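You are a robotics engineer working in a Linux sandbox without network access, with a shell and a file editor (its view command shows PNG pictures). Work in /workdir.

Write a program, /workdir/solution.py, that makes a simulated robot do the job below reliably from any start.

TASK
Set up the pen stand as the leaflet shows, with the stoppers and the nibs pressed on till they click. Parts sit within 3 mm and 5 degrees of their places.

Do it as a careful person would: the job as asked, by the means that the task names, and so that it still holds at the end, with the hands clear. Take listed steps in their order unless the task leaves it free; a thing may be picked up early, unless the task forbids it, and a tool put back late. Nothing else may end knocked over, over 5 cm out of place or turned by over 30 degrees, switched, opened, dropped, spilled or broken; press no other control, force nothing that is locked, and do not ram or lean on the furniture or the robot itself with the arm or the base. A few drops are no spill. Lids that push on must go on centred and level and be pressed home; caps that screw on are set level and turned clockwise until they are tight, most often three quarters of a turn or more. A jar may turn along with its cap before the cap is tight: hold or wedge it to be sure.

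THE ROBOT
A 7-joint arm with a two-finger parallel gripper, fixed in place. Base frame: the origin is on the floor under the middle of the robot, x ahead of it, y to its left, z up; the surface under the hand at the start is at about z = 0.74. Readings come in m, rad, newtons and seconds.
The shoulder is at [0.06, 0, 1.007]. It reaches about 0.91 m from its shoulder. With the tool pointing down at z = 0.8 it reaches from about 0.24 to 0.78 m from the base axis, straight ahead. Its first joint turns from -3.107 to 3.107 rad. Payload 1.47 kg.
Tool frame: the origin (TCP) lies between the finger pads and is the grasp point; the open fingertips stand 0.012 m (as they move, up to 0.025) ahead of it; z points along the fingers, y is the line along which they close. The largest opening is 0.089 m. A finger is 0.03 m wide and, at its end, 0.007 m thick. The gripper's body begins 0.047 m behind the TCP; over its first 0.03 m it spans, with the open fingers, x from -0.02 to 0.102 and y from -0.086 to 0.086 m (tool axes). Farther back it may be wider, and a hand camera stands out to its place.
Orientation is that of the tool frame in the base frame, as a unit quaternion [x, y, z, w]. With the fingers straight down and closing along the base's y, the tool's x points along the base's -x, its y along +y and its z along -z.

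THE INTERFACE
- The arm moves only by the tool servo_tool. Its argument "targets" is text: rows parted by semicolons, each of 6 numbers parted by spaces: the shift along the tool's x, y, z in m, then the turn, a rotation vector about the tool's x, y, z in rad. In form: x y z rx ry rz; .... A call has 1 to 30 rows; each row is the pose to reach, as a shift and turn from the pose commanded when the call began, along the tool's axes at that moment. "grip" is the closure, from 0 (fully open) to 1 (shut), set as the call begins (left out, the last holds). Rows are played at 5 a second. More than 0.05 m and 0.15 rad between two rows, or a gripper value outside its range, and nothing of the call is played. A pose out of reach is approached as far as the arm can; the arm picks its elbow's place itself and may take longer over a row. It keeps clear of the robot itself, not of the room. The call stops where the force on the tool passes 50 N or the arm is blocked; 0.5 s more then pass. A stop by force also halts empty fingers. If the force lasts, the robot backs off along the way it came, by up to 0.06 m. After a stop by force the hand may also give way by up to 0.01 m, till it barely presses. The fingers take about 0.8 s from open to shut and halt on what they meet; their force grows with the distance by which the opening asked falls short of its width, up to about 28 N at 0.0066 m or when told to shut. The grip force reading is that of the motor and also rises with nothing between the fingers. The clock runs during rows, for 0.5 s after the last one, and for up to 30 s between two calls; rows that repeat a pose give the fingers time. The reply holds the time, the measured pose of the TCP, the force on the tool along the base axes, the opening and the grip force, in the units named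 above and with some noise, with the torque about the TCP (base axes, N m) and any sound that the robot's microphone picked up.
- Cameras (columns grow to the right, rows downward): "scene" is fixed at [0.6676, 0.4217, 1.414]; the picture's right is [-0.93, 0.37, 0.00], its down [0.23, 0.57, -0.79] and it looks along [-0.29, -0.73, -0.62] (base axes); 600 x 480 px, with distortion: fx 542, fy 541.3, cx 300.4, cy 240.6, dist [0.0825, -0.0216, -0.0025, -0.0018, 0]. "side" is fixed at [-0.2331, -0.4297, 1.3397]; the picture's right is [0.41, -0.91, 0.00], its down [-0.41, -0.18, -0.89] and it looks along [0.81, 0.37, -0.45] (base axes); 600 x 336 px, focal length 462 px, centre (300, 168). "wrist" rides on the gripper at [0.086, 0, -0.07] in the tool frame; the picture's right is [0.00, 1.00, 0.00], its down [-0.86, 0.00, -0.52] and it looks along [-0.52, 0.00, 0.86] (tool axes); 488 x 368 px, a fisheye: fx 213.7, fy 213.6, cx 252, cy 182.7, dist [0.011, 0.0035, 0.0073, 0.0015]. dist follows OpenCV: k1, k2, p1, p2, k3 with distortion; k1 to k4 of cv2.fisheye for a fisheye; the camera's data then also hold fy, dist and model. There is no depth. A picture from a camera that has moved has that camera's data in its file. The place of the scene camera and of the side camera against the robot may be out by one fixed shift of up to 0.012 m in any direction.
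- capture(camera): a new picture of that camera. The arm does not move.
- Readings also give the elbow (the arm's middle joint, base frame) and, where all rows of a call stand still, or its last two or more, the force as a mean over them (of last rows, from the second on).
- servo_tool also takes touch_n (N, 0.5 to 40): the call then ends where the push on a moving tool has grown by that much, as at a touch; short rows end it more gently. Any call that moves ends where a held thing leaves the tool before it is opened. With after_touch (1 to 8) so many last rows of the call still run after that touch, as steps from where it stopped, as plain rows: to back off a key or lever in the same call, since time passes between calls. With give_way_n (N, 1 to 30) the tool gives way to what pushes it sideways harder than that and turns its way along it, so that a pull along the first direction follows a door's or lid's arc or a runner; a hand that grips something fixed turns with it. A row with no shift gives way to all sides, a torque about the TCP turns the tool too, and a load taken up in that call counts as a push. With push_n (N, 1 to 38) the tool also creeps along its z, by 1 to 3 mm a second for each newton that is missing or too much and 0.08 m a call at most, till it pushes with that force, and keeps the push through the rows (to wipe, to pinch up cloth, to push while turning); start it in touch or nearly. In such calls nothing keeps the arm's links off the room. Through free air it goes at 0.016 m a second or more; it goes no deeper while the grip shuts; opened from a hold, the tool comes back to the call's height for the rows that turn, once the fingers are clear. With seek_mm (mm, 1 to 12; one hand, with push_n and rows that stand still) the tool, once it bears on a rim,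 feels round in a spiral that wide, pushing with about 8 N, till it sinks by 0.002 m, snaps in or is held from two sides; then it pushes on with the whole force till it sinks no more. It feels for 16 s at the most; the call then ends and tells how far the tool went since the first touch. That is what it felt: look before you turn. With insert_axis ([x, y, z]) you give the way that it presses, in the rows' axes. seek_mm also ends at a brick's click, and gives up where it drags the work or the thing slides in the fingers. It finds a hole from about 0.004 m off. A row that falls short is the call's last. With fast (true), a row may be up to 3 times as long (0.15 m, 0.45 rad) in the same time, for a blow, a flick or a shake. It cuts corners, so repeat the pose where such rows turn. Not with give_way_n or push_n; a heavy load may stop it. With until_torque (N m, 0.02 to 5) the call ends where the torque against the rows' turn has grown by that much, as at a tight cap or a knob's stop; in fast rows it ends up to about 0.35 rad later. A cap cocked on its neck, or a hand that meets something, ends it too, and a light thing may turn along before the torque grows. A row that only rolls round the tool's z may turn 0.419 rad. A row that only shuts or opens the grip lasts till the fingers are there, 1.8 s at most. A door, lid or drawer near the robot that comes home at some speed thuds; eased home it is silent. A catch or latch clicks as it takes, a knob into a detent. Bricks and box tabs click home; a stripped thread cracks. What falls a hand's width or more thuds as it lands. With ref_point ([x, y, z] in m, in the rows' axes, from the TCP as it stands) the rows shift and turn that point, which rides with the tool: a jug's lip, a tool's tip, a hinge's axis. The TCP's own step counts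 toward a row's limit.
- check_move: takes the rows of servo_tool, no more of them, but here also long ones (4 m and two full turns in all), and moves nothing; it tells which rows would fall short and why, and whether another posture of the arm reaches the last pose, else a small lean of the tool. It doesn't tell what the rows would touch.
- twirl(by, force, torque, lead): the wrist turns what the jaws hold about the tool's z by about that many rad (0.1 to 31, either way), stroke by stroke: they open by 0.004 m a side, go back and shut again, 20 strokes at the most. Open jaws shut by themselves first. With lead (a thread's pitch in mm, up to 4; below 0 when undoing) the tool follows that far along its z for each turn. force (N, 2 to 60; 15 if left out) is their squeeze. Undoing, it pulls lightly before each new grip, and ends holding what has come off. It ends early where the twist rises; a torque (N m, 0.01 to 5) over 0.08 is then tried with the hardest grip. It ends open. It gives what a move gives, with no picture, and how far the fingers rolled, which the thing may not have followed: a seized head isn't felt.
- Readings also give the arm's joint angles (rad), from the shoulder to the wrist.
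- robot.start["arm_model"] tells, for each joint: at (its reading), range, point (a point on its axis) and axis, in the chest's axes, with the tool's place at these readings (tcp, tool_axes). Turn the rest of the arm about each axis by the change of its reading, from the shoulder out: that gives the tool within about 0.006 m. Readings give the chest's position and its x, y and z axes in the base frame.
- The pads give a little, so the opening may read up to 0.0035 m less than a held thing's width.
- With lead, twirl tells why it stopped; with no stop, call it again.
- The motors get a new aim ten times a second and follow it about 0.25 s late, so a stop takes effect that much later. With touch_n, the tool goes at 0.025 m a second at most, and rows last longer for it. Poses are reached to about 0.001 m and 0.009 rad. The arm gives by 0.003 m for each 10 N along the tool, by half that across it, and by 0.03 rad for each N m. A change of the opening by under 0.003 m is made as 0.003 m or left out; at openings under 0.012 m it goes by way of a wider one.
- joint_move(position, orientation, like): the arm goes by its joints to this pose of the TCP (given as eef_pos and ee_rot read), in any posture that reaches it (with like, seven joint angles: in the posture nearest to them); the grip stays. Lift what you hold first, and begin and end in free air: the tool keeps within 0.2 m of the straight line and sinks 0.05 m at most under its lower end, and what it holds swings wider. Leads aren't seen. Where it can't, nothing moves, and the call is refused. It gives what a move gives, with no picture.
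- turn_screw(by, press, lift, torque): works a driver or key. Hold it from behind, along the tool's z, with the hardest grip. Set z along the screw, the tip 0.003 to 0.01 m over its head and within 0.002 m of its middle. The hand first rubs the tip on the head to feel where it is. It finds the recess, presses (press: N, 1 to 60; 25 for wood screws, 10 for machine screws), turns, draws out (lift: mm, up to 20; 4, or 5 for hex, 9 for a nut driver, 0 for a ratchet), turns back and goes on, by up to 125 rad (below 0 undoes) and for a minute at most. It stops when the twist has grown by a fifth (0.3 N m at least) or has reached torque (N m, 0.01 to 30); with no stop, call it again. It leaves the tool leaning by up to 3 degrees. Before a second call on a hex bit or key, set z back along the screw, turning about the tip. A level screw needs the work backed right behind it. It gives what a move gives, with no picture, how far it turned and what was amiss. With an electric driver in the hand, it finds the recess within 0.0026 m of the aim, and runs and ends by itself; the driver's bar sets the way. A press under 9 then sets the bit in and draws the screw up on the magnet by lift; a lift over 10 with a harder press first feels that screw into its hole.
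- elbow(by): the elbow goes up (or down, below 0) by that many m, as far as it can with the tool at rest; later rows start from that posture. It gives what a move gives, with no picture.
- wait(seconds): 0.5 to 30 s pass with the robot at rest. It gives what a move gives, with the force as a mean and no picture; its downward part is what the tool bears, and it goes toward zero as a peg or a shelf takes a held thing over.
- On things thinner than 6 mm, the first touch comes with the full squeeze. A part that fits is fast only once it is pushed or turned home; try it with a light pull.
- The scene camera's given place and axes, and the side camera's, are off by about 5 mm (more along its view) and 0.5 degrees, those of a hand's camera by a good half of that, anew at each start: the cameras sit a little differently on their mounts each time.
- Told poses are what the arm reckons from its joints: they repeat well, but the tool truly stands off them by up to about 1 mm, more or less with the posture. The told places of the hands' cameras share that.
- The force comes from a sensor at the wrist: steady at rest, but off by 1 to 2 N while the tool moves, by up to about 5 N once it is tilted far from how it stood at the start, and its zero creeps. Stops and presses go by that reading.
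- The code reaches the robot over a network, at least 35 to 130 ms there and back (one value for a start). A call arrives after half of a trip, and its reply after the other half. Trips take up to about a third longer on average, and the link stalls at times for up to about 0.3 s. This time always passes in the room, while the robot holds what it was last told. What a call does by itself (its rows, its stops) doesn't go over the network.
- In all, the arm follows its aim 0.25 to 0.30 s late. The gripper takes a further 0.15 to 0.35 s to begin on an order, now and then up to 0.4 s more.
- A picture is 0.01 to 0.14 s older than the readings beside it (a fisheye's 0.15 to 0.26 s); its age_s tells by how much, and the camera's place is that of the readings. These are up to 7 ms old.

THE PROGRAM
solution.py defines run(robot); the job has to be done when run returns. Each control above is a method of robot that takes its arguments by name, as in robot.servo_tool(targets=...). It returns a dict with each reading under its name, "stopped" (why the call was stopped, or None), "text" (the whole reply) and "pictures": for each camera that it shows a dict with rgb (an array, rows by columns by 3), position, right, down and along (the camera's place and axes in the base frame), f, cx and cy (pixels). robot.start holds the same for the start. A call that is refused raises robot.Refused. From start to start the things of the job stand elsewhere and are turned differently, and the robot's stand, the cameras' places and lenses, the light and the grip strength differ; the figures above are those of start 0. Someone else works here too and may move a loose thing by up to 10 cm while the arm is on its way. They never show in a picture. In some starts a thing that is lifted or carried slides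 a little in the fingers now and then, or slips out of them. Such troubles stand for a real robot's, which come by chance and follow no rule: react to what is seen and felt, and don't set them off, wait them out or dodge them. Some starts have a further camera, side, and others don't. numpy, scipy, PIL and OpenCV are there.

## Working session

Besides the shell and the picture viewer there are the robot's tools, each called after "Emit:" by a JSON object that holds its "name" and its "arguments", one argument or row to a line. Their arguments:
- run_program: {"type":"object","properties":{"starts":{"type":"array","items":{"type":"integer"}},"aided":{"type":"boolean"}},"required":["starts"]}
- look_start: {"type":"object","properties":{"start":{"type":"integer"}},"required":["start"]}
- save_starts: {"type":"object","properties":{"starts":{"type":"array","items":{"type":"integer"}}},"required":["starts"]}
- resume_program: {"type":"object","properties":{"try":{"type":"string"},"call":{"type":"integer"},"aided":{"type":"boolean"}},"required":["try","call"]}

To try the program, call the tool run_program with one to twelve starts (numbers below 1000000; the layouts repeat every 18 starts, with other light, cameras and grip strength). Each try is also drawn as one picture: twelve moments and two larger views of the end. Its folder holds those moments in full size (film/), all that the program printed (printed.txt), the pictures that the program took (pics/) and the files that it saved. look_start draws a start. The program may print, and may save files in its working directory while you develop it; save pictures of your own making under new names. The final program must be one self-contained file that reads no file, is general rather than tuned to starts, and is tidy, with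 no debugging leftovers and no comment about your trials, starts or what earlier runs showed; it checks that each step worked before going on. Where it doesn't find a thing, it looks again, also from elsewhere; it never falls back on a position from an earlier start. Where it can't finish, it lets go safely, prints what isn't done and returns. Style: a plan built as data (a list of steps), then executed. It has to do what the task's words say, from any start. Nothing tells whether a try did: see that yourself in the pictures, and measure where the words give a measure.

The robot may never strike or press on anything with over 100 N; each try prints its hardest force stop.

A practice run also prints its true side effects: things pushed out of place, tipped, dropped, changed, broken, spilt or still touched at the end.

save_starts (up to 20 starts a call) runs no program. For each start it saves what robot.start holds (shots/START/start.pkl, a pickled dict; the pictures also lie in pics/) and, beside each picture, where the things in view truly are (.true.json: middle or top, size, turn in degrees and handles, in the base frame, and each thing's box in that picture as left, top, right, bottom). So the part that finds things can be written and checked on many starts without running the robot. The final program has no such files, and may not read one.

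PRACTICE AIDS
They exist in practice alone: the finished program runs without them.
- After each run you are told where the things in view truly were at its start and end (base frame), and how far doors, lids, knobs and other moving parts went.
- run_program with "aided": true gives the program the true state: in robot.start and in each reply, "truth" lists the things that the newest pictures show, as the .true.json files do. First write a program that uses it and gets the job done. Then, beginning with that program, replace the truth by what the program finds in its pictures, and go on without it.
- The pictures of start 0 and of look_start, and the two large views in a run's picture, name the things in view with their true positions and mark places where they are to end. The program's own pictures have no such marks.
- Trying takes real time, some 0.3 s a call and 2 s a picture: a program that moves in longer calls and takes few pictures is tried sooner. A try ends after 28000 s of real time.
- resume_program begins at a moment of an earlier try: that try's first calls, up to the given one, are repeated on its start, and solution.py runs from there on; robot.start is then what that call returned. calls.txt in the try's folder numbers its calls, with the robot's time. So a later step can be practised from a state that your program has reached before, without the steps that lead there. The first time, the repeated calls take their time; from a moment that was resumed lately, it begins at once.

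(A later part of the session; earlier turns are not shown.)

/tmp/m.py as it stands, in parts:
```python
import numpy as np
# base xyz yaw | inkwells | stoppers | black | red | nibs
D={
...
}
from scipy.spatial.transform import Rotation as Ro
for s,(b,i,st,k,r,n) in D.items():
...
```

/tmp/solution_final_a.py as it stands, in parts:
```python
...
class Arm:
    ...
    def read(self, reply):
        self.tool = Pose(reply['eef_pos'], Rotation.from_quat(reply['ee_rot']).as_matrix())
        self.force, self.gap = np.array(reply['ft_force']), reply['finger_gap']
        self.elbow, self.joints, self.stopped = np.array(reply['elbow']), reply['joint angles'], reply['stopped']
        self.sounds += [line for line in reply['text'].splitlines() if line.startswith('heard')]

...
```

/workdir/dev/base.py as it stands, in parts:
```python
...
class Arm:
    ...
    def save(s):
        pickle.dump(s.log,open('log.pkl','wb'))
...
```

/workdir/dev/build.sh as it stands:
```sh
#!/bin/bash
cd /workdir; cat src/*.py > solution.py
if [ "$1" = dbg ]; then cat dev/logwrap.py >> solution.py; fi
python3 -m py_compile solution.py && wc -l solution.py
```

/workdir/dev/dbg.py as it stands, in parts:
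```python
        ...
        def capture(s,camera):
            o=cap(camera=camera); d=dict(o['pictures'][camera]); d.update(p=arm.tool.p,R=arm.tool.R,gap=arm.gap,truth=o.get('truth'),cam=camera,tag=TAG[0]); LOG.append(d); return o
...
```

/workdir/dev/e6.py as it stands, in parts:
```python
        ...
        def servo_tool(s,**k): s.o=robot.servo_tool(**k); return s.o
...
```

View /workdir/runs/051_start353/film.png

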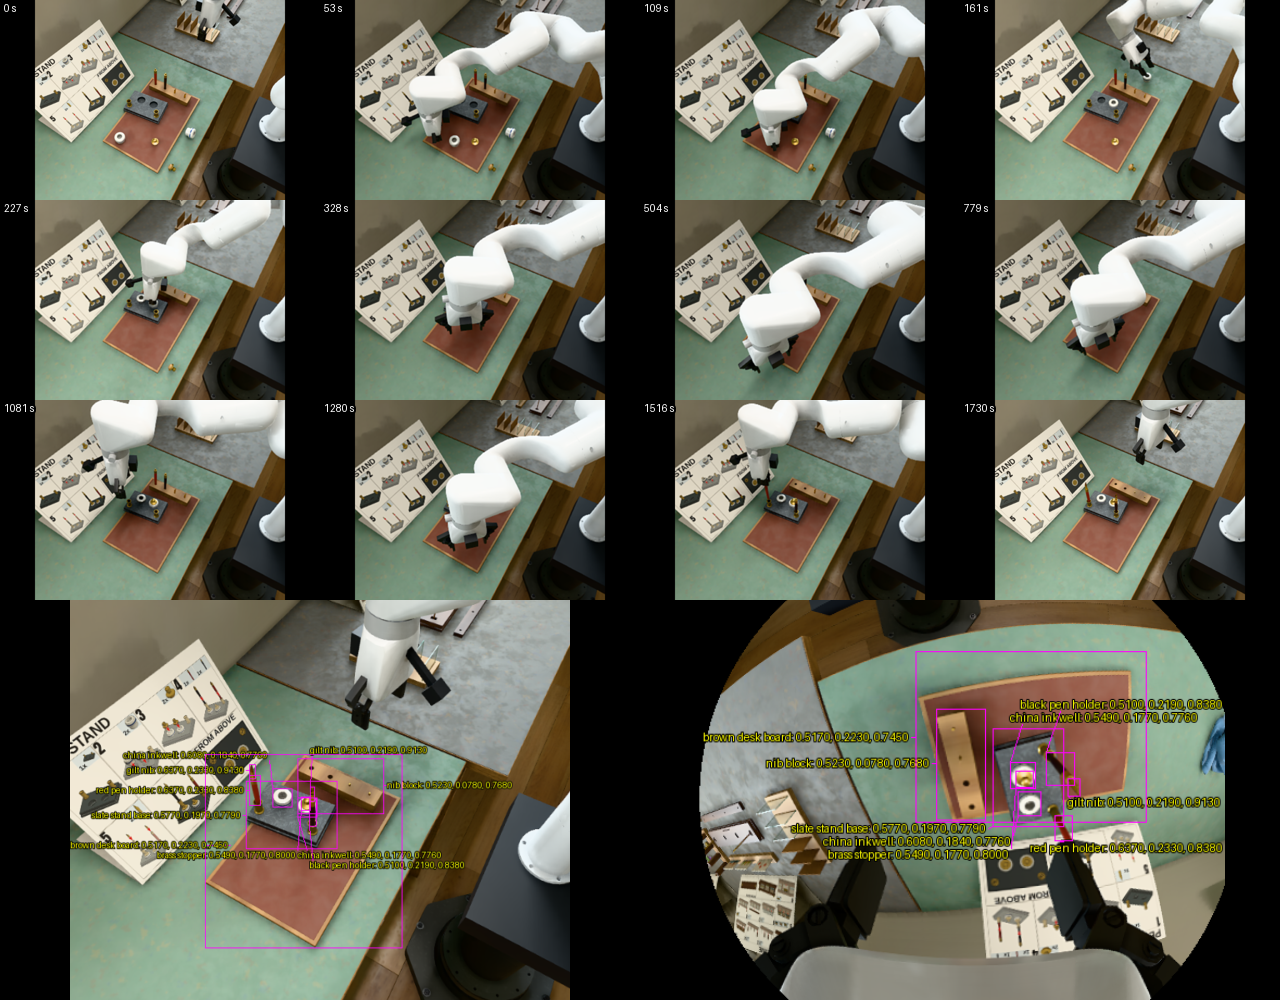

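```bash
cd /workdir; ls runs/051_start353/pics | head -5; ls runs/051_start353/pics | wc -l; ls runs/051_start353/film; sed -n 95,190p runs/051_start353/calls.txt | tr '\n' ';'; cat src/40_plan.py
```

```text
000_scene.json
000_scene.png
000_side.json
000_side.png
000_wrist.json
370
00_0s.png
01_53s.png
02_109s.png
03_161s.png
04_227s.png
05_328s.png
06_504s.png
07_779s.png
08_1081s.png
09_1280s.png
10_1516s.png
11_1730s.png
95 203.5 s servo_tool;96 205.5 s servo_tool;97 206.7 s servo_tool;98 208.6 s servo_tool;99 208.6 s capture;100 212.3 s servo_tool;101 212.4 s capture;102 214.8 s servo_tool;103 214.8 s capture;104 216.3 s servo_tool;105 217.3 s servo_tool;106 219.5 s servo_tool;107 220.5 s servo_tool;108 221.5 s servo_tool;109 222.6 s servo_tool;110 223.6 s servo_tool;111 224.6 s servo_tool;112 225.6 s servo_tool;113 226.6 s servo_tool;114 227.6 s servo_tool;115 228.6 s servo_tool;116 229.6 s servo_tool;117 230.7 s servo_tool;118 231.7 s servo_tool;119 232.7 s servo_tool;120 234.3 s servo_tool;121 236.2 s servo_tool;122 236.2 s capture;123 239.5 s servo_tool;124 245.0 s servo_tool;125 245.0 s capture;126 246.7 s servo_tool;127 248.7 s servo_tool;128 249.9 s servo_tool;129 251.8 s servo_tool;130 253.0 s servo_tool;131 254.8 s servo_tool;132 261.5 s servo_tool;133 266.3 s servo_tool;134 267.6 s elbow;135 267.7 s capture;136 269.9 s servo_tool;137 272.4 s servo_tool;138 272.4 s capture;139 276.5 s servo_tool;140 276.5 s capture;141 280.6 s servo_tool;142 280.6 s capture;143 284.7 s servo_tool;144 284.7 s capture;145 307.8 s servo_tool;146 308.9 s elbow;147 309.0 s capture;148 313.0 s servo_tool;149 313.1 s capture;150 319.8 s servo_tool;151 320.8 s servo_tool;152 320.8 s capture;153 327.5 s servo_tool;154 330.5 s servo_tool;155 330.6 s capture;156 360.1 s servo_tool;157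 360.2 s capture;158 364.2 s servo_tool;159 364.3 s capture;160 368.7 s servo_tool;161 368.8 s capture;162 371.2 s servo_tool;163 371.3 s capture;164 402.2 s servo_tool;165 408.9 s servo_tool;166 408.9 s capture;167 410.0 s servo_tool;168 412.7 s servo_tool;169 412.7 s capture;170 416.8 s servo_tool;171 416.8 s capture;172 420.9 s servo_tool;173 420.9 s capture;174 425.0 s servo_tool;175 425.1 s capture;176 450.0 s servo_tool;177 451.4 s elbow;178 451.5 s capture;179 455.6 s servo_tool;180 455.6 s capture;181 462.3 s servo_tool;182 463.3 s servo_tool;183 464.4 s elbow;184 464.4 s capture;185 471.2 s servo_tool;186 474.2 s servo_tool;187 474.3 s capture;188 503.8 s servo_tool;189 503.9 s capture;190 508.0 s servo_tool;

# ------------------------------------------------------- choosing grasps and paths

# Where a part may be gripped: from and to which height, its width there, how far the fingertips may
# reach past the middle of that stretch, best first (all in mm), whether it is taken by its two ends,
# and the least share of the stretch that the pads must cover.
Grip = namedtuple('Grip', 'low high width depths ends cover', defaults=[False, 0.45])
KNOB = Grip(17.2, 26.4, 14.8, (8.5, 6, 3.5, 11.5))
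SHAFT = (Grip(104.3, 120.6, 12.2, (10, 7, 4.5, 3, 2)), Grip(76, 92, 11.2, (4.5, 2.5)), Grip(46, 62, 10, (4, 2.5)),
         Grip(6, 22, 8.8, (3.5, 2)))
WAIST = (Grip(72, 96, 11.2, (7, 4.5, 3.8, 10), cover=0.85),)
GRIPS = {'inkwell': (Grip(17.4, 31, 41.6, (7, 4.5, 2, 10)), Grip(0, 33, 33, (8, 5.5, 3, 11), True)),
         'stopper': (KNOB, Grip(7, 10.2, 29.2, (7, 4.5, 2, 10))),
         'black holder': SHAFT, 'red holder': SHAFT,
         'nib': (Grip(6, 18, 8, (4.5, 2.8, 2, 1.2, 7.5)), Grip(14, 24, 8, (2.8, 1.5)))}
# A part that lies goes straight to its place only in a grip in which it does not swing.
STEADY_GRIPS = {'black holder': WAIST, 'red holder': WAIST, 'nib': GRIPS['nib']}
PRESS_GRIPS = {'stopper': (KNOB,), 'nib': (Grip(21, 31, 7.6, (5.5, 3, 8.5)),)}
Hold = namedtuple('Hold', 'cost pose width')
Transfer = namedtuple('Transfer', 'cost hold pick place goal')
LIFT = 45 * MM
SLIDES = np.arange(0, 0.25, 0.01)
SPINS = turn(np.arange(0, 360, 5)[:, None] * DEG * Z)


@lru_cache(maxsize=None)
def hand_points(*gaps):
    """Points on the hand at these openings, in the tool frame, and the room that each of them is to keep."""
    groups = [(box.skin(8 * MM), 4 * MM) for box in PALM[:1] + FITTINGS] + [(PALM[1].skin(14 * MM), 6 * MM)]
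    for gap in gaps:
        boxes = fingers(gap)
        groups += [(box.skin(5.5 * MM), 0) for box in boxes[:4]] + [(box.skin(9 * MM), 2 * MM) for box in boxes[4:]]
    return np.vstack([points for points, _ in groups]), np.concatenate([np.full(len(p), room) for p, room in groups])


@lru_cache(maxsize=None)
def hand_corners(gap):
    """Fewer points on the hand, for a first check."""
    boxes = fingers(gap) + PALM + FITTINGS
    return np.vstack([box.skin(0.02) for box in boxes[:2]] + [box.skin(1) for box in boxes[2:]])


def distances(points, things, within):
    """How far the points are from the table and the things, as far as that is less than `within`."""
    least = points[..., 2] - TABLE_Z
    for thing in things:
        near = norm(points - thing.middle) < thing.radius + within
        if near.any():
            least[near] = np.minimum(least[near], thing.distance(points[near]) - 4 * MM * (thing.kind == 'leaflet'))
    return least


def clearance(tools, gaps, things, load=None):
    """For each tool pose, how near the hand, the arm and the points of a load come to the table or a thing."""
    points, room = hand_points(*(round(gap, 3) for gap in gaps))
    if load is not None:
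        points, room = np.vstack([points, load]), np.r_[room, np.zeros(len(load))]
    p, R = np.array([tool.p for tool in tools]), np.array([tool.R for tool in tools])
    elbow, wrist, _, _ = posture(p, R[..., 2])
    links = np.stack([p - WRIST_BACK * R[..., 2], wrist, 0.7 * wrist + 0.3 * elbow, 0.4 * wrist + 0.6 * elbow], 1)
    points = np.concatenate([points @ R.transpose(0, 2, 1) + p[:, None], links], 1)
    room = np.r_[room, [0.065] * 4]
    return np.minimum((distances(points, things, room + 0.02) - room).min(1), 0.02)


def opening_at(tool, width, things):
    """How crowded a grip at this pose is, as a cost, and how far the fingers can open round it."""
    for extra, play in ((0, 12 * MM), (2.5, 6 * MM)):
        gaps = width, width + play
        room = clearance([tool], gaps, things)[0]
        if room > 0.5 * MM:
            room = min(room, *clearance([tool.shifted(up * LIFT * Z) for up in (0.4, 1)], gaps, things))
        if room > 0.5 * MM:
            return extra + 3 * max(0, 1 - room / (6 * MM)) ** 2, width + play
    return np.inf, width + play


@lru_cache(maxsize=None)
def holds_of(kind, grips):
    """The ways to hold a part; a hold's pose is that of the part in the tool frame."""
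    part, holds = Thing(kind, Pose()), []
    for rank, grip in enumerate(grips):
        width = grip.width * MM
        tip, stretch = tip_of(width), np.linspace(grip.low, grip.high, 9)[:, None] * MM * Z
        turns = [turn(pitch * DEG * Y) @ np.diag([1, -1, -1]) for pitch in range(-162, 163, 6)]
        for R in [turn(side * 90 * DEG * X) for side in (-1, 1)] if grip.ends else turns:
            for aside, depth in grid((0, -5, 5, -10, 10, -13, 13), grip.depths):
                pose = Pose(np.array([aside * MM, 0, tip - depth * MM]) - stretch[4] @ R, R.T)
                x, _, z = pose(stretch).T
                covered = np.mean((np.abs(x) < 13.5 * MM) & (z < tip - 1 * MM))
                if covered > grip.cover and part.distance(pose.local(hand_points(width + 2 * MM)[0])).min() > 0.6 * MM:
                    cost = abs(aside) / 12 + abs(depth - grip.depths[0]) / 8 + 1.5 * max(3.5 - depth, 0)
                    holds.append(Hold(cost + 3 * (1 - covered) + 2 * rank, pose, width))
    return holds


def lean_cost(lean):
    return lean / (25 * DEG) + (lean / (36 * DEG)) ** 3


def ranked(holds, *poses):
    """The holds, best first, each with the least that it can cost with the part at these poses."""
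    pitches = np.array([angle(hold.pose.axis, -Z) for hold in holds])
    least = np.array([hold.cost for hold in holds]) + sum(lean_cost(np.abs(pose.tilt - pitches)) for pose in poses)
    return [(least[k], holds[k]) for k in np.argsort(least)]


class Leg:
    """The tool poses that put a hold on a part at a pose, one for each spin about its axis, with their costs."""

    def __init__(self, pose, hold, things):
        self.things, self.width, self.known = things, hold.width, {}
        back = hold.pose.inverse()
        self.p, self.R = pose(SPINS @ back.p), pose.R @ SPINS @ back.R
        self.lean, self.slant = angle(self.R[..., 2], -Z), np.abs(self.R[:, 2, 1])
        self.corners = hand_corners(hold.width + 6 * MM) @ self.R.transpose(0, 2, 1) + self.p[:, None]
        self.fit = np.flatnonzero((self.corners[..., 2].min(1) > TABLE_Z) & (self.slant < 0.6) & (self.lean < 93 * DEG))

    @cached_property
    def costs(self):
        costs = np.full(len(SPINS), np.inf)
        k = self.fit[distances(self.corners[self.fit], self.things, 0.01).min(1) > 0.5 * MM]
        if len(k):
            strains = strain(self.p[k] + np.outer((0, LIFT), Z)[:, None], self.R[k]).sum(0)
            costs[k] = strains + lean_cost(self.lean[k]) + 10 * self.slant[k]
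        return costs

    def tool(self, k):
        return Pose(self.p[k], self.R[k])

    def crowding(self, k):
        if k not in self.known:
            self.known[k] = opening_at(self.tool(k), self.width, self.things)[0]
        return self.known[k]


def strain(p, R):
    """A cost that grows towards the limits of the arm, and is infinite beyond them."""
    roll, slack = roll_of(p, R)
    cost = 0.03 * np.abs(roll) + np.clip((np.abs(roll) - 2.5) / 0.35, 0, 1) ** 2 + np.clip(1 - slack / 0.03, 0, 1) ** 2
    return np.where((slack > 0) & (np.abs(roll) < ROLL_LIMIT), cost, np.inf)


def cheapest(legs, extra=0.0, limit=np.inf):
    """The spin that suits all these legs best: its cost and its index."""
    costs, best, covered = sum(leg.costs for leg in legs) + extra, (limit, None), set()
    for k in np.argsort(costs):
        if costs[k] + 0.1 >= best[0]:
            break
        if k not in covered:
            cost = costs[k] + sum(leg.crowding(k) for leg in legs)
            best = (cost, k) if cost < best[0] else best
            covered.update(range(k - 2, k + 3) if np.isfinite(cost) else ())
    return best


def plan_transfer(part, grips, goals, things, keep_facing=False):
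    """The best way to take a part to one of the goals (cost, pose), or None."""
    best, impatience = Transfer(np.inf, *[None] * 4), 0
    for least, hold in ranked(holds_of(part.kind, grips), part.pose, goals[0][1]) if goals else ():
        impatience += 0.04 * bool(best.hold)
        if least + goals[0][0] + impatience >= best.cost:
            break
        pick, first = Leg(part.pose, hold, things), Leg(goals[0][1], hold, things)
        if not (len(pick.fit) and len(first.fit)) or len(goals) == 1 and np.isinf(first.costs).all():
            continue
        pick_cost, i = cheapest([pick], hold.cost, best.cost)
        for goal_cost, goal in goals if i is not None else ():
            place = first if goal is goals[0][1] else Leg(goal, hold, things)
            cost, j = cheapest([place], pick_cost + goal_cost + 5 * keep_facing, best.cost)
            if j is not None:
                best = Transfer(cost, hold, pick.tool(i), place.tool(j), goal)
            cost, j = cheapest([pick, place], hold.cost + goal_cost, best.cost) if keep_facing else (0, None)
            if j is not None:
                best = Transfer(cost, hold, pick.tool(j), place.tool(j), goal)
    return best if best.hold else None


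def plan_press(part, things):
    """A hold and a tool pose for pressing a part that sits in its place. A nib is taken by its blade's edges."""
    best = Transfer(np.inf, *[None] * 4)
    for least, hold in ranked(holds_of(part.kind, PRESS_GRIPS[part.kind]), part.pose):
        if least >= best.cost:
            break
        leg = Leg(part.pose, hold, things)
        askew = 1 - np.abs(leg.R[..., 1] @ part.pose.R[:, 0])
        cost, k = cheapest([leg], hold.cost + 12 * askew * (part.kind == 'nib'), best.cost)
        if k is not None:
            best = Transfer(cost, hold, leg.tool(k), leg.tool(k), part.pose)
    return best if best.hold else None


def free_places(scene, part, tilt, count=4):
    """Goals (cost, pose) for putting a part down at a tilt, with room round it and within easy reach."""
    things = scene.without(part)
    points = grid(np.arange(0.3, 0.7, 0.015), scene.get('board').pose.p[1] + np.arange(-0.3, 0.3, 0.015), [TABLE_Z])
    floors = floor_at(points[:, None] + np.vstack([0 * Z, ring_of(10)]) * (part.radius + 5 * MM), things)
    points[:, 2] = floors[:, 0]
    room = np.min([t.distance(points + 20 * MM * Z) for t in things if t.kind != 'board'], 0) - part.radius
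    costs = (3 * np.clip(1 - room / 0.06, 0, 1) ** 2 + 8 * np.abs(norm(points[:, :2]) - 0.5)
             + 2 * norm(points - part.middle) + 0.5 * (points[:, 2] == TABLE_Z))
    costs[(np.ptp(floors, axis=1) > 1 * MM) | (points[:, 2] > TABLE_Z + 15 * MM) | (room < 8 * MM)
          | (within(scene.table, points) < part.radius + 0.04)] = np.inf
    goals = []
    for _ in range(count):
        k = costs.argmin()
        if np.isfinite(costs[k]):
            for swing in (0, -0.8, 0.8, -1.6, 1.6) if tilt else (0,):
                pose = resting(part.kind, points[k], tilt * DEG, heading(points[k]) + swing, points[k, 2]).pose
                goals.append((costs[k] + 0.3 * abs(swing), pose))
        costs[norm(points - points[k]) < 0.05] = np.inf
    return goals


def tightness(places, things):
    """How much the low things and the tall things hem in a hand that is to grip something at these places."""
    feet = places * (1, 1, 0) + floor_at(places, things)[..., None] * Z
    return sum(6 * np.clip(1 - distances(feet + height * Z, things, room) / room, 0, 1)
               for height, room in ((0.026, 0.026), (0.11, 0.075)))


def escapes(scene, part):
    """The level directions in which a part can slide to more room, each with a cost for each of the SLIDES."""
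    things = scene.without(part)
    radius = min(part.solids[0].high[0], part.middle[2] - floor_at(part.middle, things))
    ways = np.vstack([SPINS[::every, 0] @ scene.get(kind).pose.R.T for kind, every in (('base', 3), ('board', 18))])
    for way in unit(ways * (1, 1, 0)):
        places = part.middle + np.outer(SLIDES, way)
        free = (distances(places, things, 0.02) > radius - 2 * MM) & (within(scene.table, places) > 0.05)
        free = np.logical_and.accumulate((free & (norm(places[:, :2]) < 0.85)) | (SLIDES == 0))
        tight = tightness(places, things)
        costs = np.where(free & (tight < max(tight[0] - 1, 0.1)) & (SLIDES > 0.015), tight + 8 * SLIDES, np.inf)
        if costs.min() < np.inf:
            yield way, costs


def pushes(part, way, things):
    """Poses, each with a cost, at which the shut fingertips stand ready to push a part in a direction."""
    leans = np.vstack([0 * Z, *(lean * DEG * SPINS[::9, 0] for lean in (14, 27, 40))])
    frame = np.stack([way, np.cross(Z, way), Z], 1)
    R = (turn(leans)[:, None] @ SPINS[::6] @ np.diag([1, -1, -1])).reshape(-1, 3, 3)
    skin = (part.pose(part.solids[0].skin(2 * MM)) - part.middle) @ frame
    ahead, aside, up = (R @ np.vstack([box.skin(2 * MM) for box in fingers(0)[:2]]).T).transpose(1, 0, 2)
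    height = floor_at(part.middle + ring_of(8) * 2 * MM, things).min() + 1.5 * MM - part.middle[2] - up.min(1)
    face = np.where(up + height[:, None] < 1.5 * MM, aside, np.nan)
    edge, width = np.nanmin(face, 1), np.nanmax(face, 1) - np.nanmin(face, 1)
    back = skin[:, 0].min() - np.where(up + height[:, None] < skin[:, 2].max(), ahead, -1).max(1) - 4 * MM
    R = frame @ R
    for share in (0.5, 0.15, 0.85, 0, 1):
        p = part.middle + np.stack([back, -edge - share * width, height], 1) @ frame.T
        costs = strain(p, R) + lean_cost(angle(R[..., 2], -Z)) + 8 * (share - 0.5) ** 2 + 12 * MM / (width + 4 * MM)
        clear = distances(hand_corners(0) @ R.transpose(0, 2, 1) + p[:, None], things, 0.01).min(1) > 1 * MM
        yield from ((costs[k], Pose(p[k], R[k])) for k in np.flatnonzero(clear & np.isfinite(costs)))


def plan_shove(scene, part):
    """Tool poses from and to which the shut fingertips push a part out of a tight place, or None."""
    things, best = scene.without(part), (np.inf, None)
    options = [(cost + costs, start, way) for way, costs in escapes(scene, part)
               for cost, start in pushes(part, way, things)]
    for costs, start, way in sorted(options, key=lambda option: option[0].min()):
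        if costs.min() + 0.1 >= best[0]:
            break
        path = np.outer(SLIDES, way)
        clear = distances(start(hand_corners(0)) + path[:, None], things, 0.01).min(1) > 1 * MM
        costs = costs + strain(start.p + path, np.tile(start.R, (len(path), 1, 1)))
        costs[~np.logical_and.accumulate(clear)] = np.inf
        k = costs.argmin()
        steps = [LIFT * Z, 0.4 * LIFT * Z, *(path[:k + 1] + 2 * MM * Z), path[k] + LIFT * Z]
        if costs[k] < best[0] and clearance([start.shifted(step) for step in steps], [0], things).min() > 1 * MM:
            best = costs[k], (start, start.shifted(path[k]))
    return best[1]


def route(a, b, gap, things, load=None):
    """Tool poses from a to b that the arm reaches and that keep clear of the things.

    The way is as low and as straight as that allows, and a load is carried at half the pace.
    """
    pace = 0.036 if load is None else 0.018
    need = min(0.012, *(clearance([a, b], [gap], things, load) - 1 * MM))
    slack = min(0, *slack_of([a, b])) - 4 * MM
    detours = grid((0, 0.012, 0.025, 0.05, 0.08, 0.12, 0.17, 0.23, -0.06, -0.12), (0, 0.07), (0, 1))
    for rise, inward, upright in sorted(detours, key=lambda detour: np.abs(detour) @ (1, 1.2, 0.03)):
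        stops = [a]
        for end in (a, b):
            p = np.r_[end.p[:2] - inward * unit(end.p[:2]), max(end.p[2], max(a.p[2], b.p[2]) + rise)]
            stops.append(Pose(p, tool_axes(p, -Z if upright else end.axis, roll_of(end.p, end.R)[0])))
        legs = [(c, d) for c, d in zip(stops, stops[1:] + [b]) if norm(d.p - c.p) + norm(turn_of(c.R.T @ d.R)) > 1e-3]
        fine = [b] + [pose for leg in legs for pose in sweep(*leg, step=0.012, swing=0.07)]
        if slack_of(fine).min() > slack and clearance(fine, [gap], things, load).min() >= need:
            return [pose for leg in legs for pose in (*sweep(*leg, step=pace), leg[1])] or [b]
    raise Trouble('there is no clear way for the hand')
```

```bash
cd /workdir && cat > solution.py <<'E'
def run(robot):
    print(robot.start['text'][:900])
    from PIL import Image
    Image.fromarray(robot.capture(camera='wrist')['pictures']['wrist']['rgb']).save('gripw.png')
    r = robot.servo_tool(targets='0 0 0 0 0 0; 0 0 0 0 0 0; 0 0 0 0 0 0')
    print(r['finger_gap'], r['gripper_force'], r['stopped'])
E
```

```text
(no output)
```

Emit:
{"name": "resume_program", "arguments": {
  "try": "051_start353",
  "call": 128
}}

```text
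start 353: the program ran to its end; ended at 251 s after 2 calls; force stops 0; side effects: ps stopper0 is still touched; picture: runs/052_start353/film.png
truly, at the start (base frame, m): slate stand base middle [0.577, 0.197, 0.779], turned 6.0 degrees; china inkwell middle [0.583, 0.379, 0.766], turned -68.0 degrees; black pen holder middle [0.548, 0.078, 0.82], turned 91.0 degrees; china inkwell middle [0.351, 0.21, 0.76], turned 102.0 degrees; red pen holder middle [0.598, 0.079, 0.82], turned 91.0 degrees; brass stopper middle [0.346, 0.373, 0.752], turned -73.0 degrees; gilt nib middle [0.448, 0.077, 0.799], turned -89.0 degrees; brass stopper middle [0.457, 0.318, 0.764], turned -115.0 degrees; gilt nib middle [0.498, 0.078, 0.799], turned -89.0 degrees; nib block middle [0.523, 0.078, 0.768], turned -89.0 degrees; clear pane middle [0.505, -0.395, 0.777], turned -90.0 degrees; clear pane middle [0.547, -0.395, 0.777], turned -90.0 degrees; clear pane middle [0.589, -0.395, 0.777], turned -90.0 degrees; backing board middle [0.63, -0.395, 0.777], turned -90.0 degrees; slotted pane stand middle [0.608, -0.395, 0.748], turned -90.0 degrees; brown desk board middle [0.517, 0.223, 0.745], turned -89.0 degrees
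truly, at the end (base frame, m): slate stand base middle [0.577, 0.197, 0.779], turned 6.0 degrees; china inkwell middle [0.549, 0.177, 0.776], turned -82.0 degrees; black pen holder middle [0.548, 0.078, 0.82], turned 91.0 degrees; china inkwell middle [0.608, 0.184, 0.776], turned 137.0 degrees; red pen holder middle [0.598, 0.079, 0.82], turned 91.0 degrees; brass stopper middle [0.346, 0.373, 0.752], turned -74.0 degrees; gilt nib middle [0.448, 0.077, 0.799], turned -89.0 degrees; brass stopper middle [0.549, 0.177, 0.8], turned -139.0 degrees; gilt nib middle [0.498, 0.078, 0.799], turned -89.0 degrees; brown desk board middle [0.517, 0.223, 0.745], turned -89.0 degrees; nib block middle [0.523, 0.078, 0.768], turned -89.0 degrees
time: 249.9
eef_pos: [0.3387, 0.3725, 0.7703]
ee_rot: [0.98, 0.017, 0.196, 0.0]
ft_force: [0.3, 0.0, 0.0]
mean force: [0.32, 0.01, -0.06]
wrist_torque: [0.0, 0.04, 0.0]
finger_gap: 0.0283
gripper_force: 27.7
joint angles: [0.703, 0.298, 0.274, 2.363, -1.044, 0.459, 1.864]
elbow: [0.1529, 0.098, 1.2721]
joints allow a turn about the tool's z of: [1.222, -5.061]
chest position: [-0.0001, -0.0, 1.007]
chest axes: [[1.0, 0.0, 0.0], [0.0, 1.0, 0.0], [0.0, 0.0, 1.0]]
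0.0283 27.1 None
```

Emit:
{"name": "resume_program", "arguments": {
  "try": "051_start353",
  "call": 129
}}

```text
start 353: the program ran to its end; ended at 253 s after 2 calls; force stops 0; side effects: ps stopper0 is still touched; picture: runs/053_start353/film.png
truly, at the start (base frame, m): slate stand base middle [0.577, 0.197, 0.779], turned 6.0 degrees; china inkwell middle [0.583, 0.379, 0.766], turned -68.0 degrees; black pen holder middle [0.548, 0.078, 0.82], turned 91.0 degrees; china inkwell middle [0.351, 0.21, 0.76], turned 102.0 degrees; red pen holder middle [0.598, 0.079, 0.82], turned 91.0 degrees; brass stopper middle [0.346, 0.373, 0.752], turned -73.0 degrees; gilt nib middle [0.448, 0.077, 0.799], turned -89.0 degrees; brass stopper middle [0.457, 0.318, 0.764], turned -115.0 degrees; gilt nib middle [0.498, 0.078, 0.799], turned -89.0 degrees; nib block middle [0.523, 0.078, 0.768], turned -89.0 degrees; clear pane middle [0.505, -0.395, 0.777], turned -90.0 degrees; clear pane middle [0.547, -0.395, 0.777], turned -90.0 degrees; clear pane middle [0.589, -0.395, 0.777], turned -90.0 degrees; backing board middle [0.63, -0.395, 0.777], turned -90.0 degrees; slotted pane stand middle [0.608, -0.395, 0.748], turned -90.0 degrees; brown desk board middle [0.517, 0.223, 0.745], turned -89.0 degrees
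truly, at the end (base frame, m): slate stand base middle [0.577, 0.197, 0.779], turned 6.0 degrees; china inkwell middle [0.549, 0.177, 0.776], turned -82.0 degrees; black pen holder middle [0.548, 0.078, 0.82], turned 91.0 degrees; china inkwell middle [0.608, 0.184, 0.776], turned 137.0 degrees; red pen holder middle [0.598, 0.079, 0.82], turned 91.0 degrees; brass stopper middle [0.346, 0.373, 0.796], turned -74.0 degrees; gilt nib middle [0.448, 0.077, 0.799], turned -89.0 degrees; brass stopper middle [0.549, 0.177, 0.8], turned -139.0 degrees; gilt nib middle [0.498, 0.078, 0.799], turned -89.0 degrees; brown desk board middle [0.517, 0.223, 0.745], turned -89.0 degrees; nib block middle [0.523, 0.078, 0.768], turned -89.0 degrees
time: 251.8
eef_pos: [0.3385, 0.3725, 0.815]
ee_rot: [0.98, 0.018, 0.196, 0.0]
ft_force: [0.4, 0.3, -0.8]
wrist_torque: [-0.03, 0.03, -0.02]
finger_gap: 0.0283
gripper_force: 26.4
joint angles: [0.665, 0.168, 0.335, 2.391, -0.845, 0.513, 1.684]
elbow: [0.126, 0.0739, 1.2883]
joints allow a turn about the tool's z of: [1.396, -4.887]
chest position: [-0.0001, -0.0, 1.007]
chest axes: [[1.0, 0.0, 0.0], [0.0, 1.0, 0.0], [0.0, 0.0, 1.0]]
0.0283 27.1 None
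```

```bash
cd /workdir && dev/build.sh && md5sum solution.py; ls -d runs/05[2-9]*; ls runs/052*/ runs/053*/
```

```text
2070 solution.py
4bb4c7f8fb4291445d1bf9d3196bd862  solution.py
runs/052_start353
runs/053_start353
runs/052_start353/:
calls.txt
film
film.png
gripw.png
pics
printed.txt
solution.py

runs/053_start353/:
calls.txt
film
film.png
gripw.png
pics
printed.txt
solution.py
```

```bash
cd /workdir; cat dev/dr.py; timeout 300 python3 dev/dr.py 2>&1 | tail -30; grep -l "stopper is no longer" runs/*/printed.txt
```

```text
import glob,re,sys
rows=[];takes={}
for f in sorted(glob.glob('runs/*/trace.txt')):
    run=f.split('/')[1]
    if run[:3]<'024': continue
    L=open(f).read().splitlines()
    if any('INJECTED' in l for l in L): continue
    m=next((re.search(r'#\d+ t(\d+)',l) for l in L if re.search(r'#\d+ t(\d+)',l)),None)
    if not m or int(m.group(1))>30: continue
    n=0;last=None;prev=''
    for i,l in enumerate(L):
        if '> take' in l and l.split()[-2]=='True':
            n+=1;last=i;k=l.split('take ')[1].split('@')[0]; t=float(re.search(r'\) t([\d.]+)',l).group(1)); takes[k,t>35]=takes.get((k,t>35),0)+1
        if 'no longer between' in l and 'no longer' not in prev and last is not None:
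            mv=[x for x in L[last:i] if re.match(r' *#\d+ t',x)]; g=[j for j,x in enumerate(mv) if 'grip=1' in x][0]
            hold=[x for x in L[last:i] if ' hold (' in x]
            pos=re.search(r'\(([^)]*)\) lean(\d+)',mv[-1]); tt=lambda x:int(re.search(r' t(\d+)',x).group(1))
            print(run,'take',n,k,'t%.0f'%t,'gap',re.search(r'gap([\d.]+)',mv[g]).group(1),'moves',len(mv)-g-1,'dt',tt(mv[-1])-tt(mv[g]),'at',pos.group(1),'lean',pos.group(2),re.search(r'hold (\([^)]*\))',hold[0]).group(1) if hold else '', 'LEFT' if 'left the tool' in mv[-1] else 'gap'+re.search(r'gap([\d.]+)',mv[-1]).group(1))
        prev=l
print(takes)
034_start269 take 3 inkwell t0 gap 41.2 moves 2 dt 3 at 492.4 -16.2 894.8 lean 0 (-0.0 -0.3 40.6) LEFT
034_start277 take 7 stopper t0 gap 0.0 moves 0 dt 0 at 522.1 314.1 789.2 lean 0  gap0.0
036_start287 take 1 inkwell t0 gap 42.0 moves 1 dt 2 at 678.8 385.8 838.3 lean 6  LEFT
036_start289 take 5 stopper t50 gap 14.4 moves 2 dt 5 at 534.5 137.1 833.9 lean 26 (7.1 0.0 39.0) LEFT
036_start289 take 11 nib t0 gap 8.1 moves 2 dt 6 at 573.2 91.3 969.0 lean 0 (-0.3 0.0 29.0) LEFT
047_start307 take 2 inkwell t0 gap 40.9 moves 1 dt 1 at 732.8 301.6 837.6 lean 12  LEFT
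047_start307 take 5 stopper t113 gap 14.3 moves 1 dt 2 at 435.0 321.4 812.4 lean 11  LEFT
047_start308 take 1 inkwell t0 gap 41.1 moves 2 dt 5 at 620.1 365.1 848.7 lean 12 (-5.0 0.0 43.2) LEFT
049_start328 take 1 inkwell t0 gap 41.6 moves 1 dt 2 at 497.7 255.2 836.0 lean 0  LEFT
049_start332 take 2 inkwell t0 gap 41.6 moves 1 dt 1 at 686.7 345.1 832.9 lean 6  LEFT
049_start337 take 2 inkwell t0 gap 41.7 moves 1 dt 2 at 348.8 354.4 835.1 lean 0  LEFT
{('inkwell', False): 112, ('inkwell', True): 61, ('stopper', False): 105, ('stopper', True): 35, ('black holder', False): 51, ('red holder', False): 51, ('nib', False): 103, ('nib', True): 2}
runs/020_start79/printed.txt
runs/025_start153/printed.txt
runs/026_start162/printed.txt
runs/026_start165/printed.txt
runs/026_start167/printed.txt
runs/026_start170/printed.txt
runs/026_start173/printed.txt
runs/027_start180/printed.txt
runs/027_start183/printed.txt
runs/027_start185/printed.txt
runs/027_start201/printed.txt
runs/028_start206/printed.txt
runs/028_start212/printed.txt
runs/030_start220/printed.txt
runs/031_start235/printed.txt
runs/032_start240/printed.txt
runs/032_start241/printed.txt
runs/032_start243/printed.txt
runs/032_start246/printed.txt
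runs/032_start249/printed.txt
runs/032_start251/printed.txt
runs/032_start252/printed.txt
runs/032_start255/printed.txt
runs/033_start265/printed.txt
runs/034_start277/printed.txt
runs/036_start289/printed.txt
runs/043_start296/printed.txt
runs/047_start307/printed.txt
runs/050_start350/printed.txt
runs/051_start353/printed.txt
```

View /workdir/runs/053_start353/gripw.png

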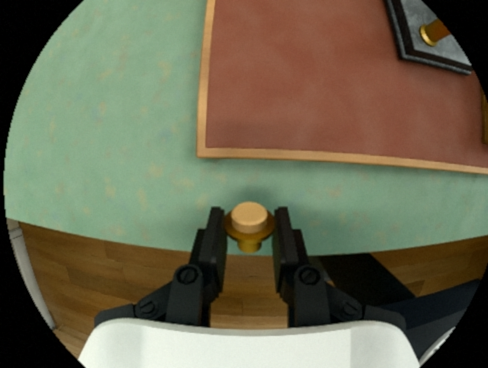

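```bash
cd /workdir && python3 - <<'E'
s=open('/tmp/m.py').read()
new='''D={
352:([548,205,779,-90],[[531,235,776],[531,175,776]],[[531,175,800],[531,235,800]],[577,269,838],[578,141,838],[[578,141,913],[577,269,913]]),
354:([639,213,779,-100],[[628,245,776],[617,185,776]],[[617,185,800],[628,245,800]],[679,270,838],[657,144,838],[[657,144,913],[679,270,913]]),
355:([494,218,779,-83],[[481,186,776],[474,245,776]],[[481,186,800],[474,245,800]],[515,285,838],[532,159,838],[[532,159,913],[515,285,913]]),
356:([598,158,779,-90],[[581,128,776],[582,188,776]],[[581,128,800],[582,188,800]],[628,222,838],[627,94,838],[[627,94,913],[628,222,913]]),
357:([595,221,779,-93],[[577,192,776],[580,252,776]],[[577,192,800],[580,252,800]],[628,283,838],[621,155,838],[[621,155,913],[628,283,913]]),
}
'''
exec('import numpy as np\n'+new+s[s.index('from scipy'):])
E
cmp solution.py runs/051_start357/solution.py && cmp solution.py runs/050_start340/solution.py && echo "solution.py is the tested file"
for r in 033 035 047 048 049 050 051; do echo -n "$r: "; grep -l "The pen stand is set up" runs/${r}_*/printed.txt | wc -l; done
grep -H "Looking again" runs/05[01]_*/printed.txt | sort | uniq -c | cut -c1-140; tail -n 5 solution.py
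```

```text
352 1.0 1.0 1.0 1.0 1.0 0.0 0.0 1.0 max 1.0
354 0.6 1.6 1.6 0.6 1.0 0.9 0.9 1.0 max 1.6
355 0.8 0.9 0.8 0.9 1.0 1.0 1.0 1.0 max 1.0
356 1.0 0.0 1.0 0.0 0.0 1.0 1.0 0.0 max 1.0
357 0.5 0.6 0.5 0.6 0.5 0.8 0.8 0.5 max 0.8
solution.py is the tested file
033: 12
035: 10
047: 12
048: 11
049: 11
050: 12
051: 5
      1 runs/050_start342/printed.txt:Looking again: the inkwell is not where it was
      1 runs/050_start348/printed.txt:Looking again: the stopper did not stay as it was put down
      1 runs/050_start348/printed.txt:Looking again: the stopper is not where it was
      1 runs/050_start349/printed.txt:Looking again: the inkwell did not stay as it was put down
      1 runs/050_start349/printed.txt:Looking again: the inkwell is no longer between the fingers
      1 runs/050_start350/printed.txt:Looking again: the stopper is no longer between the fingers
      8 runs/051_start353/printed.txt:Looking again: no stopper is in sight
      1 runs/051_start353/printed.txt:Looking again: the inkwell is not where it was
      1 runs/051_start353/printed.txt:Looking again: the stopper is no longer between the fingers
      1 runs/051_start356/printed.txt:Looking again: the inkwell is no longer between the fingers
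      1 runs/051_start356/printed.txt:Looking again: the stopper is not where it was
def run(robot):
    worker = Worker(robot, PLAN)
    undone = worker.work()
    worker.finish()
    print('Not done: ' + ', '.join(step.name for step in undone) if undone else 'The pen stand is set up.')
```

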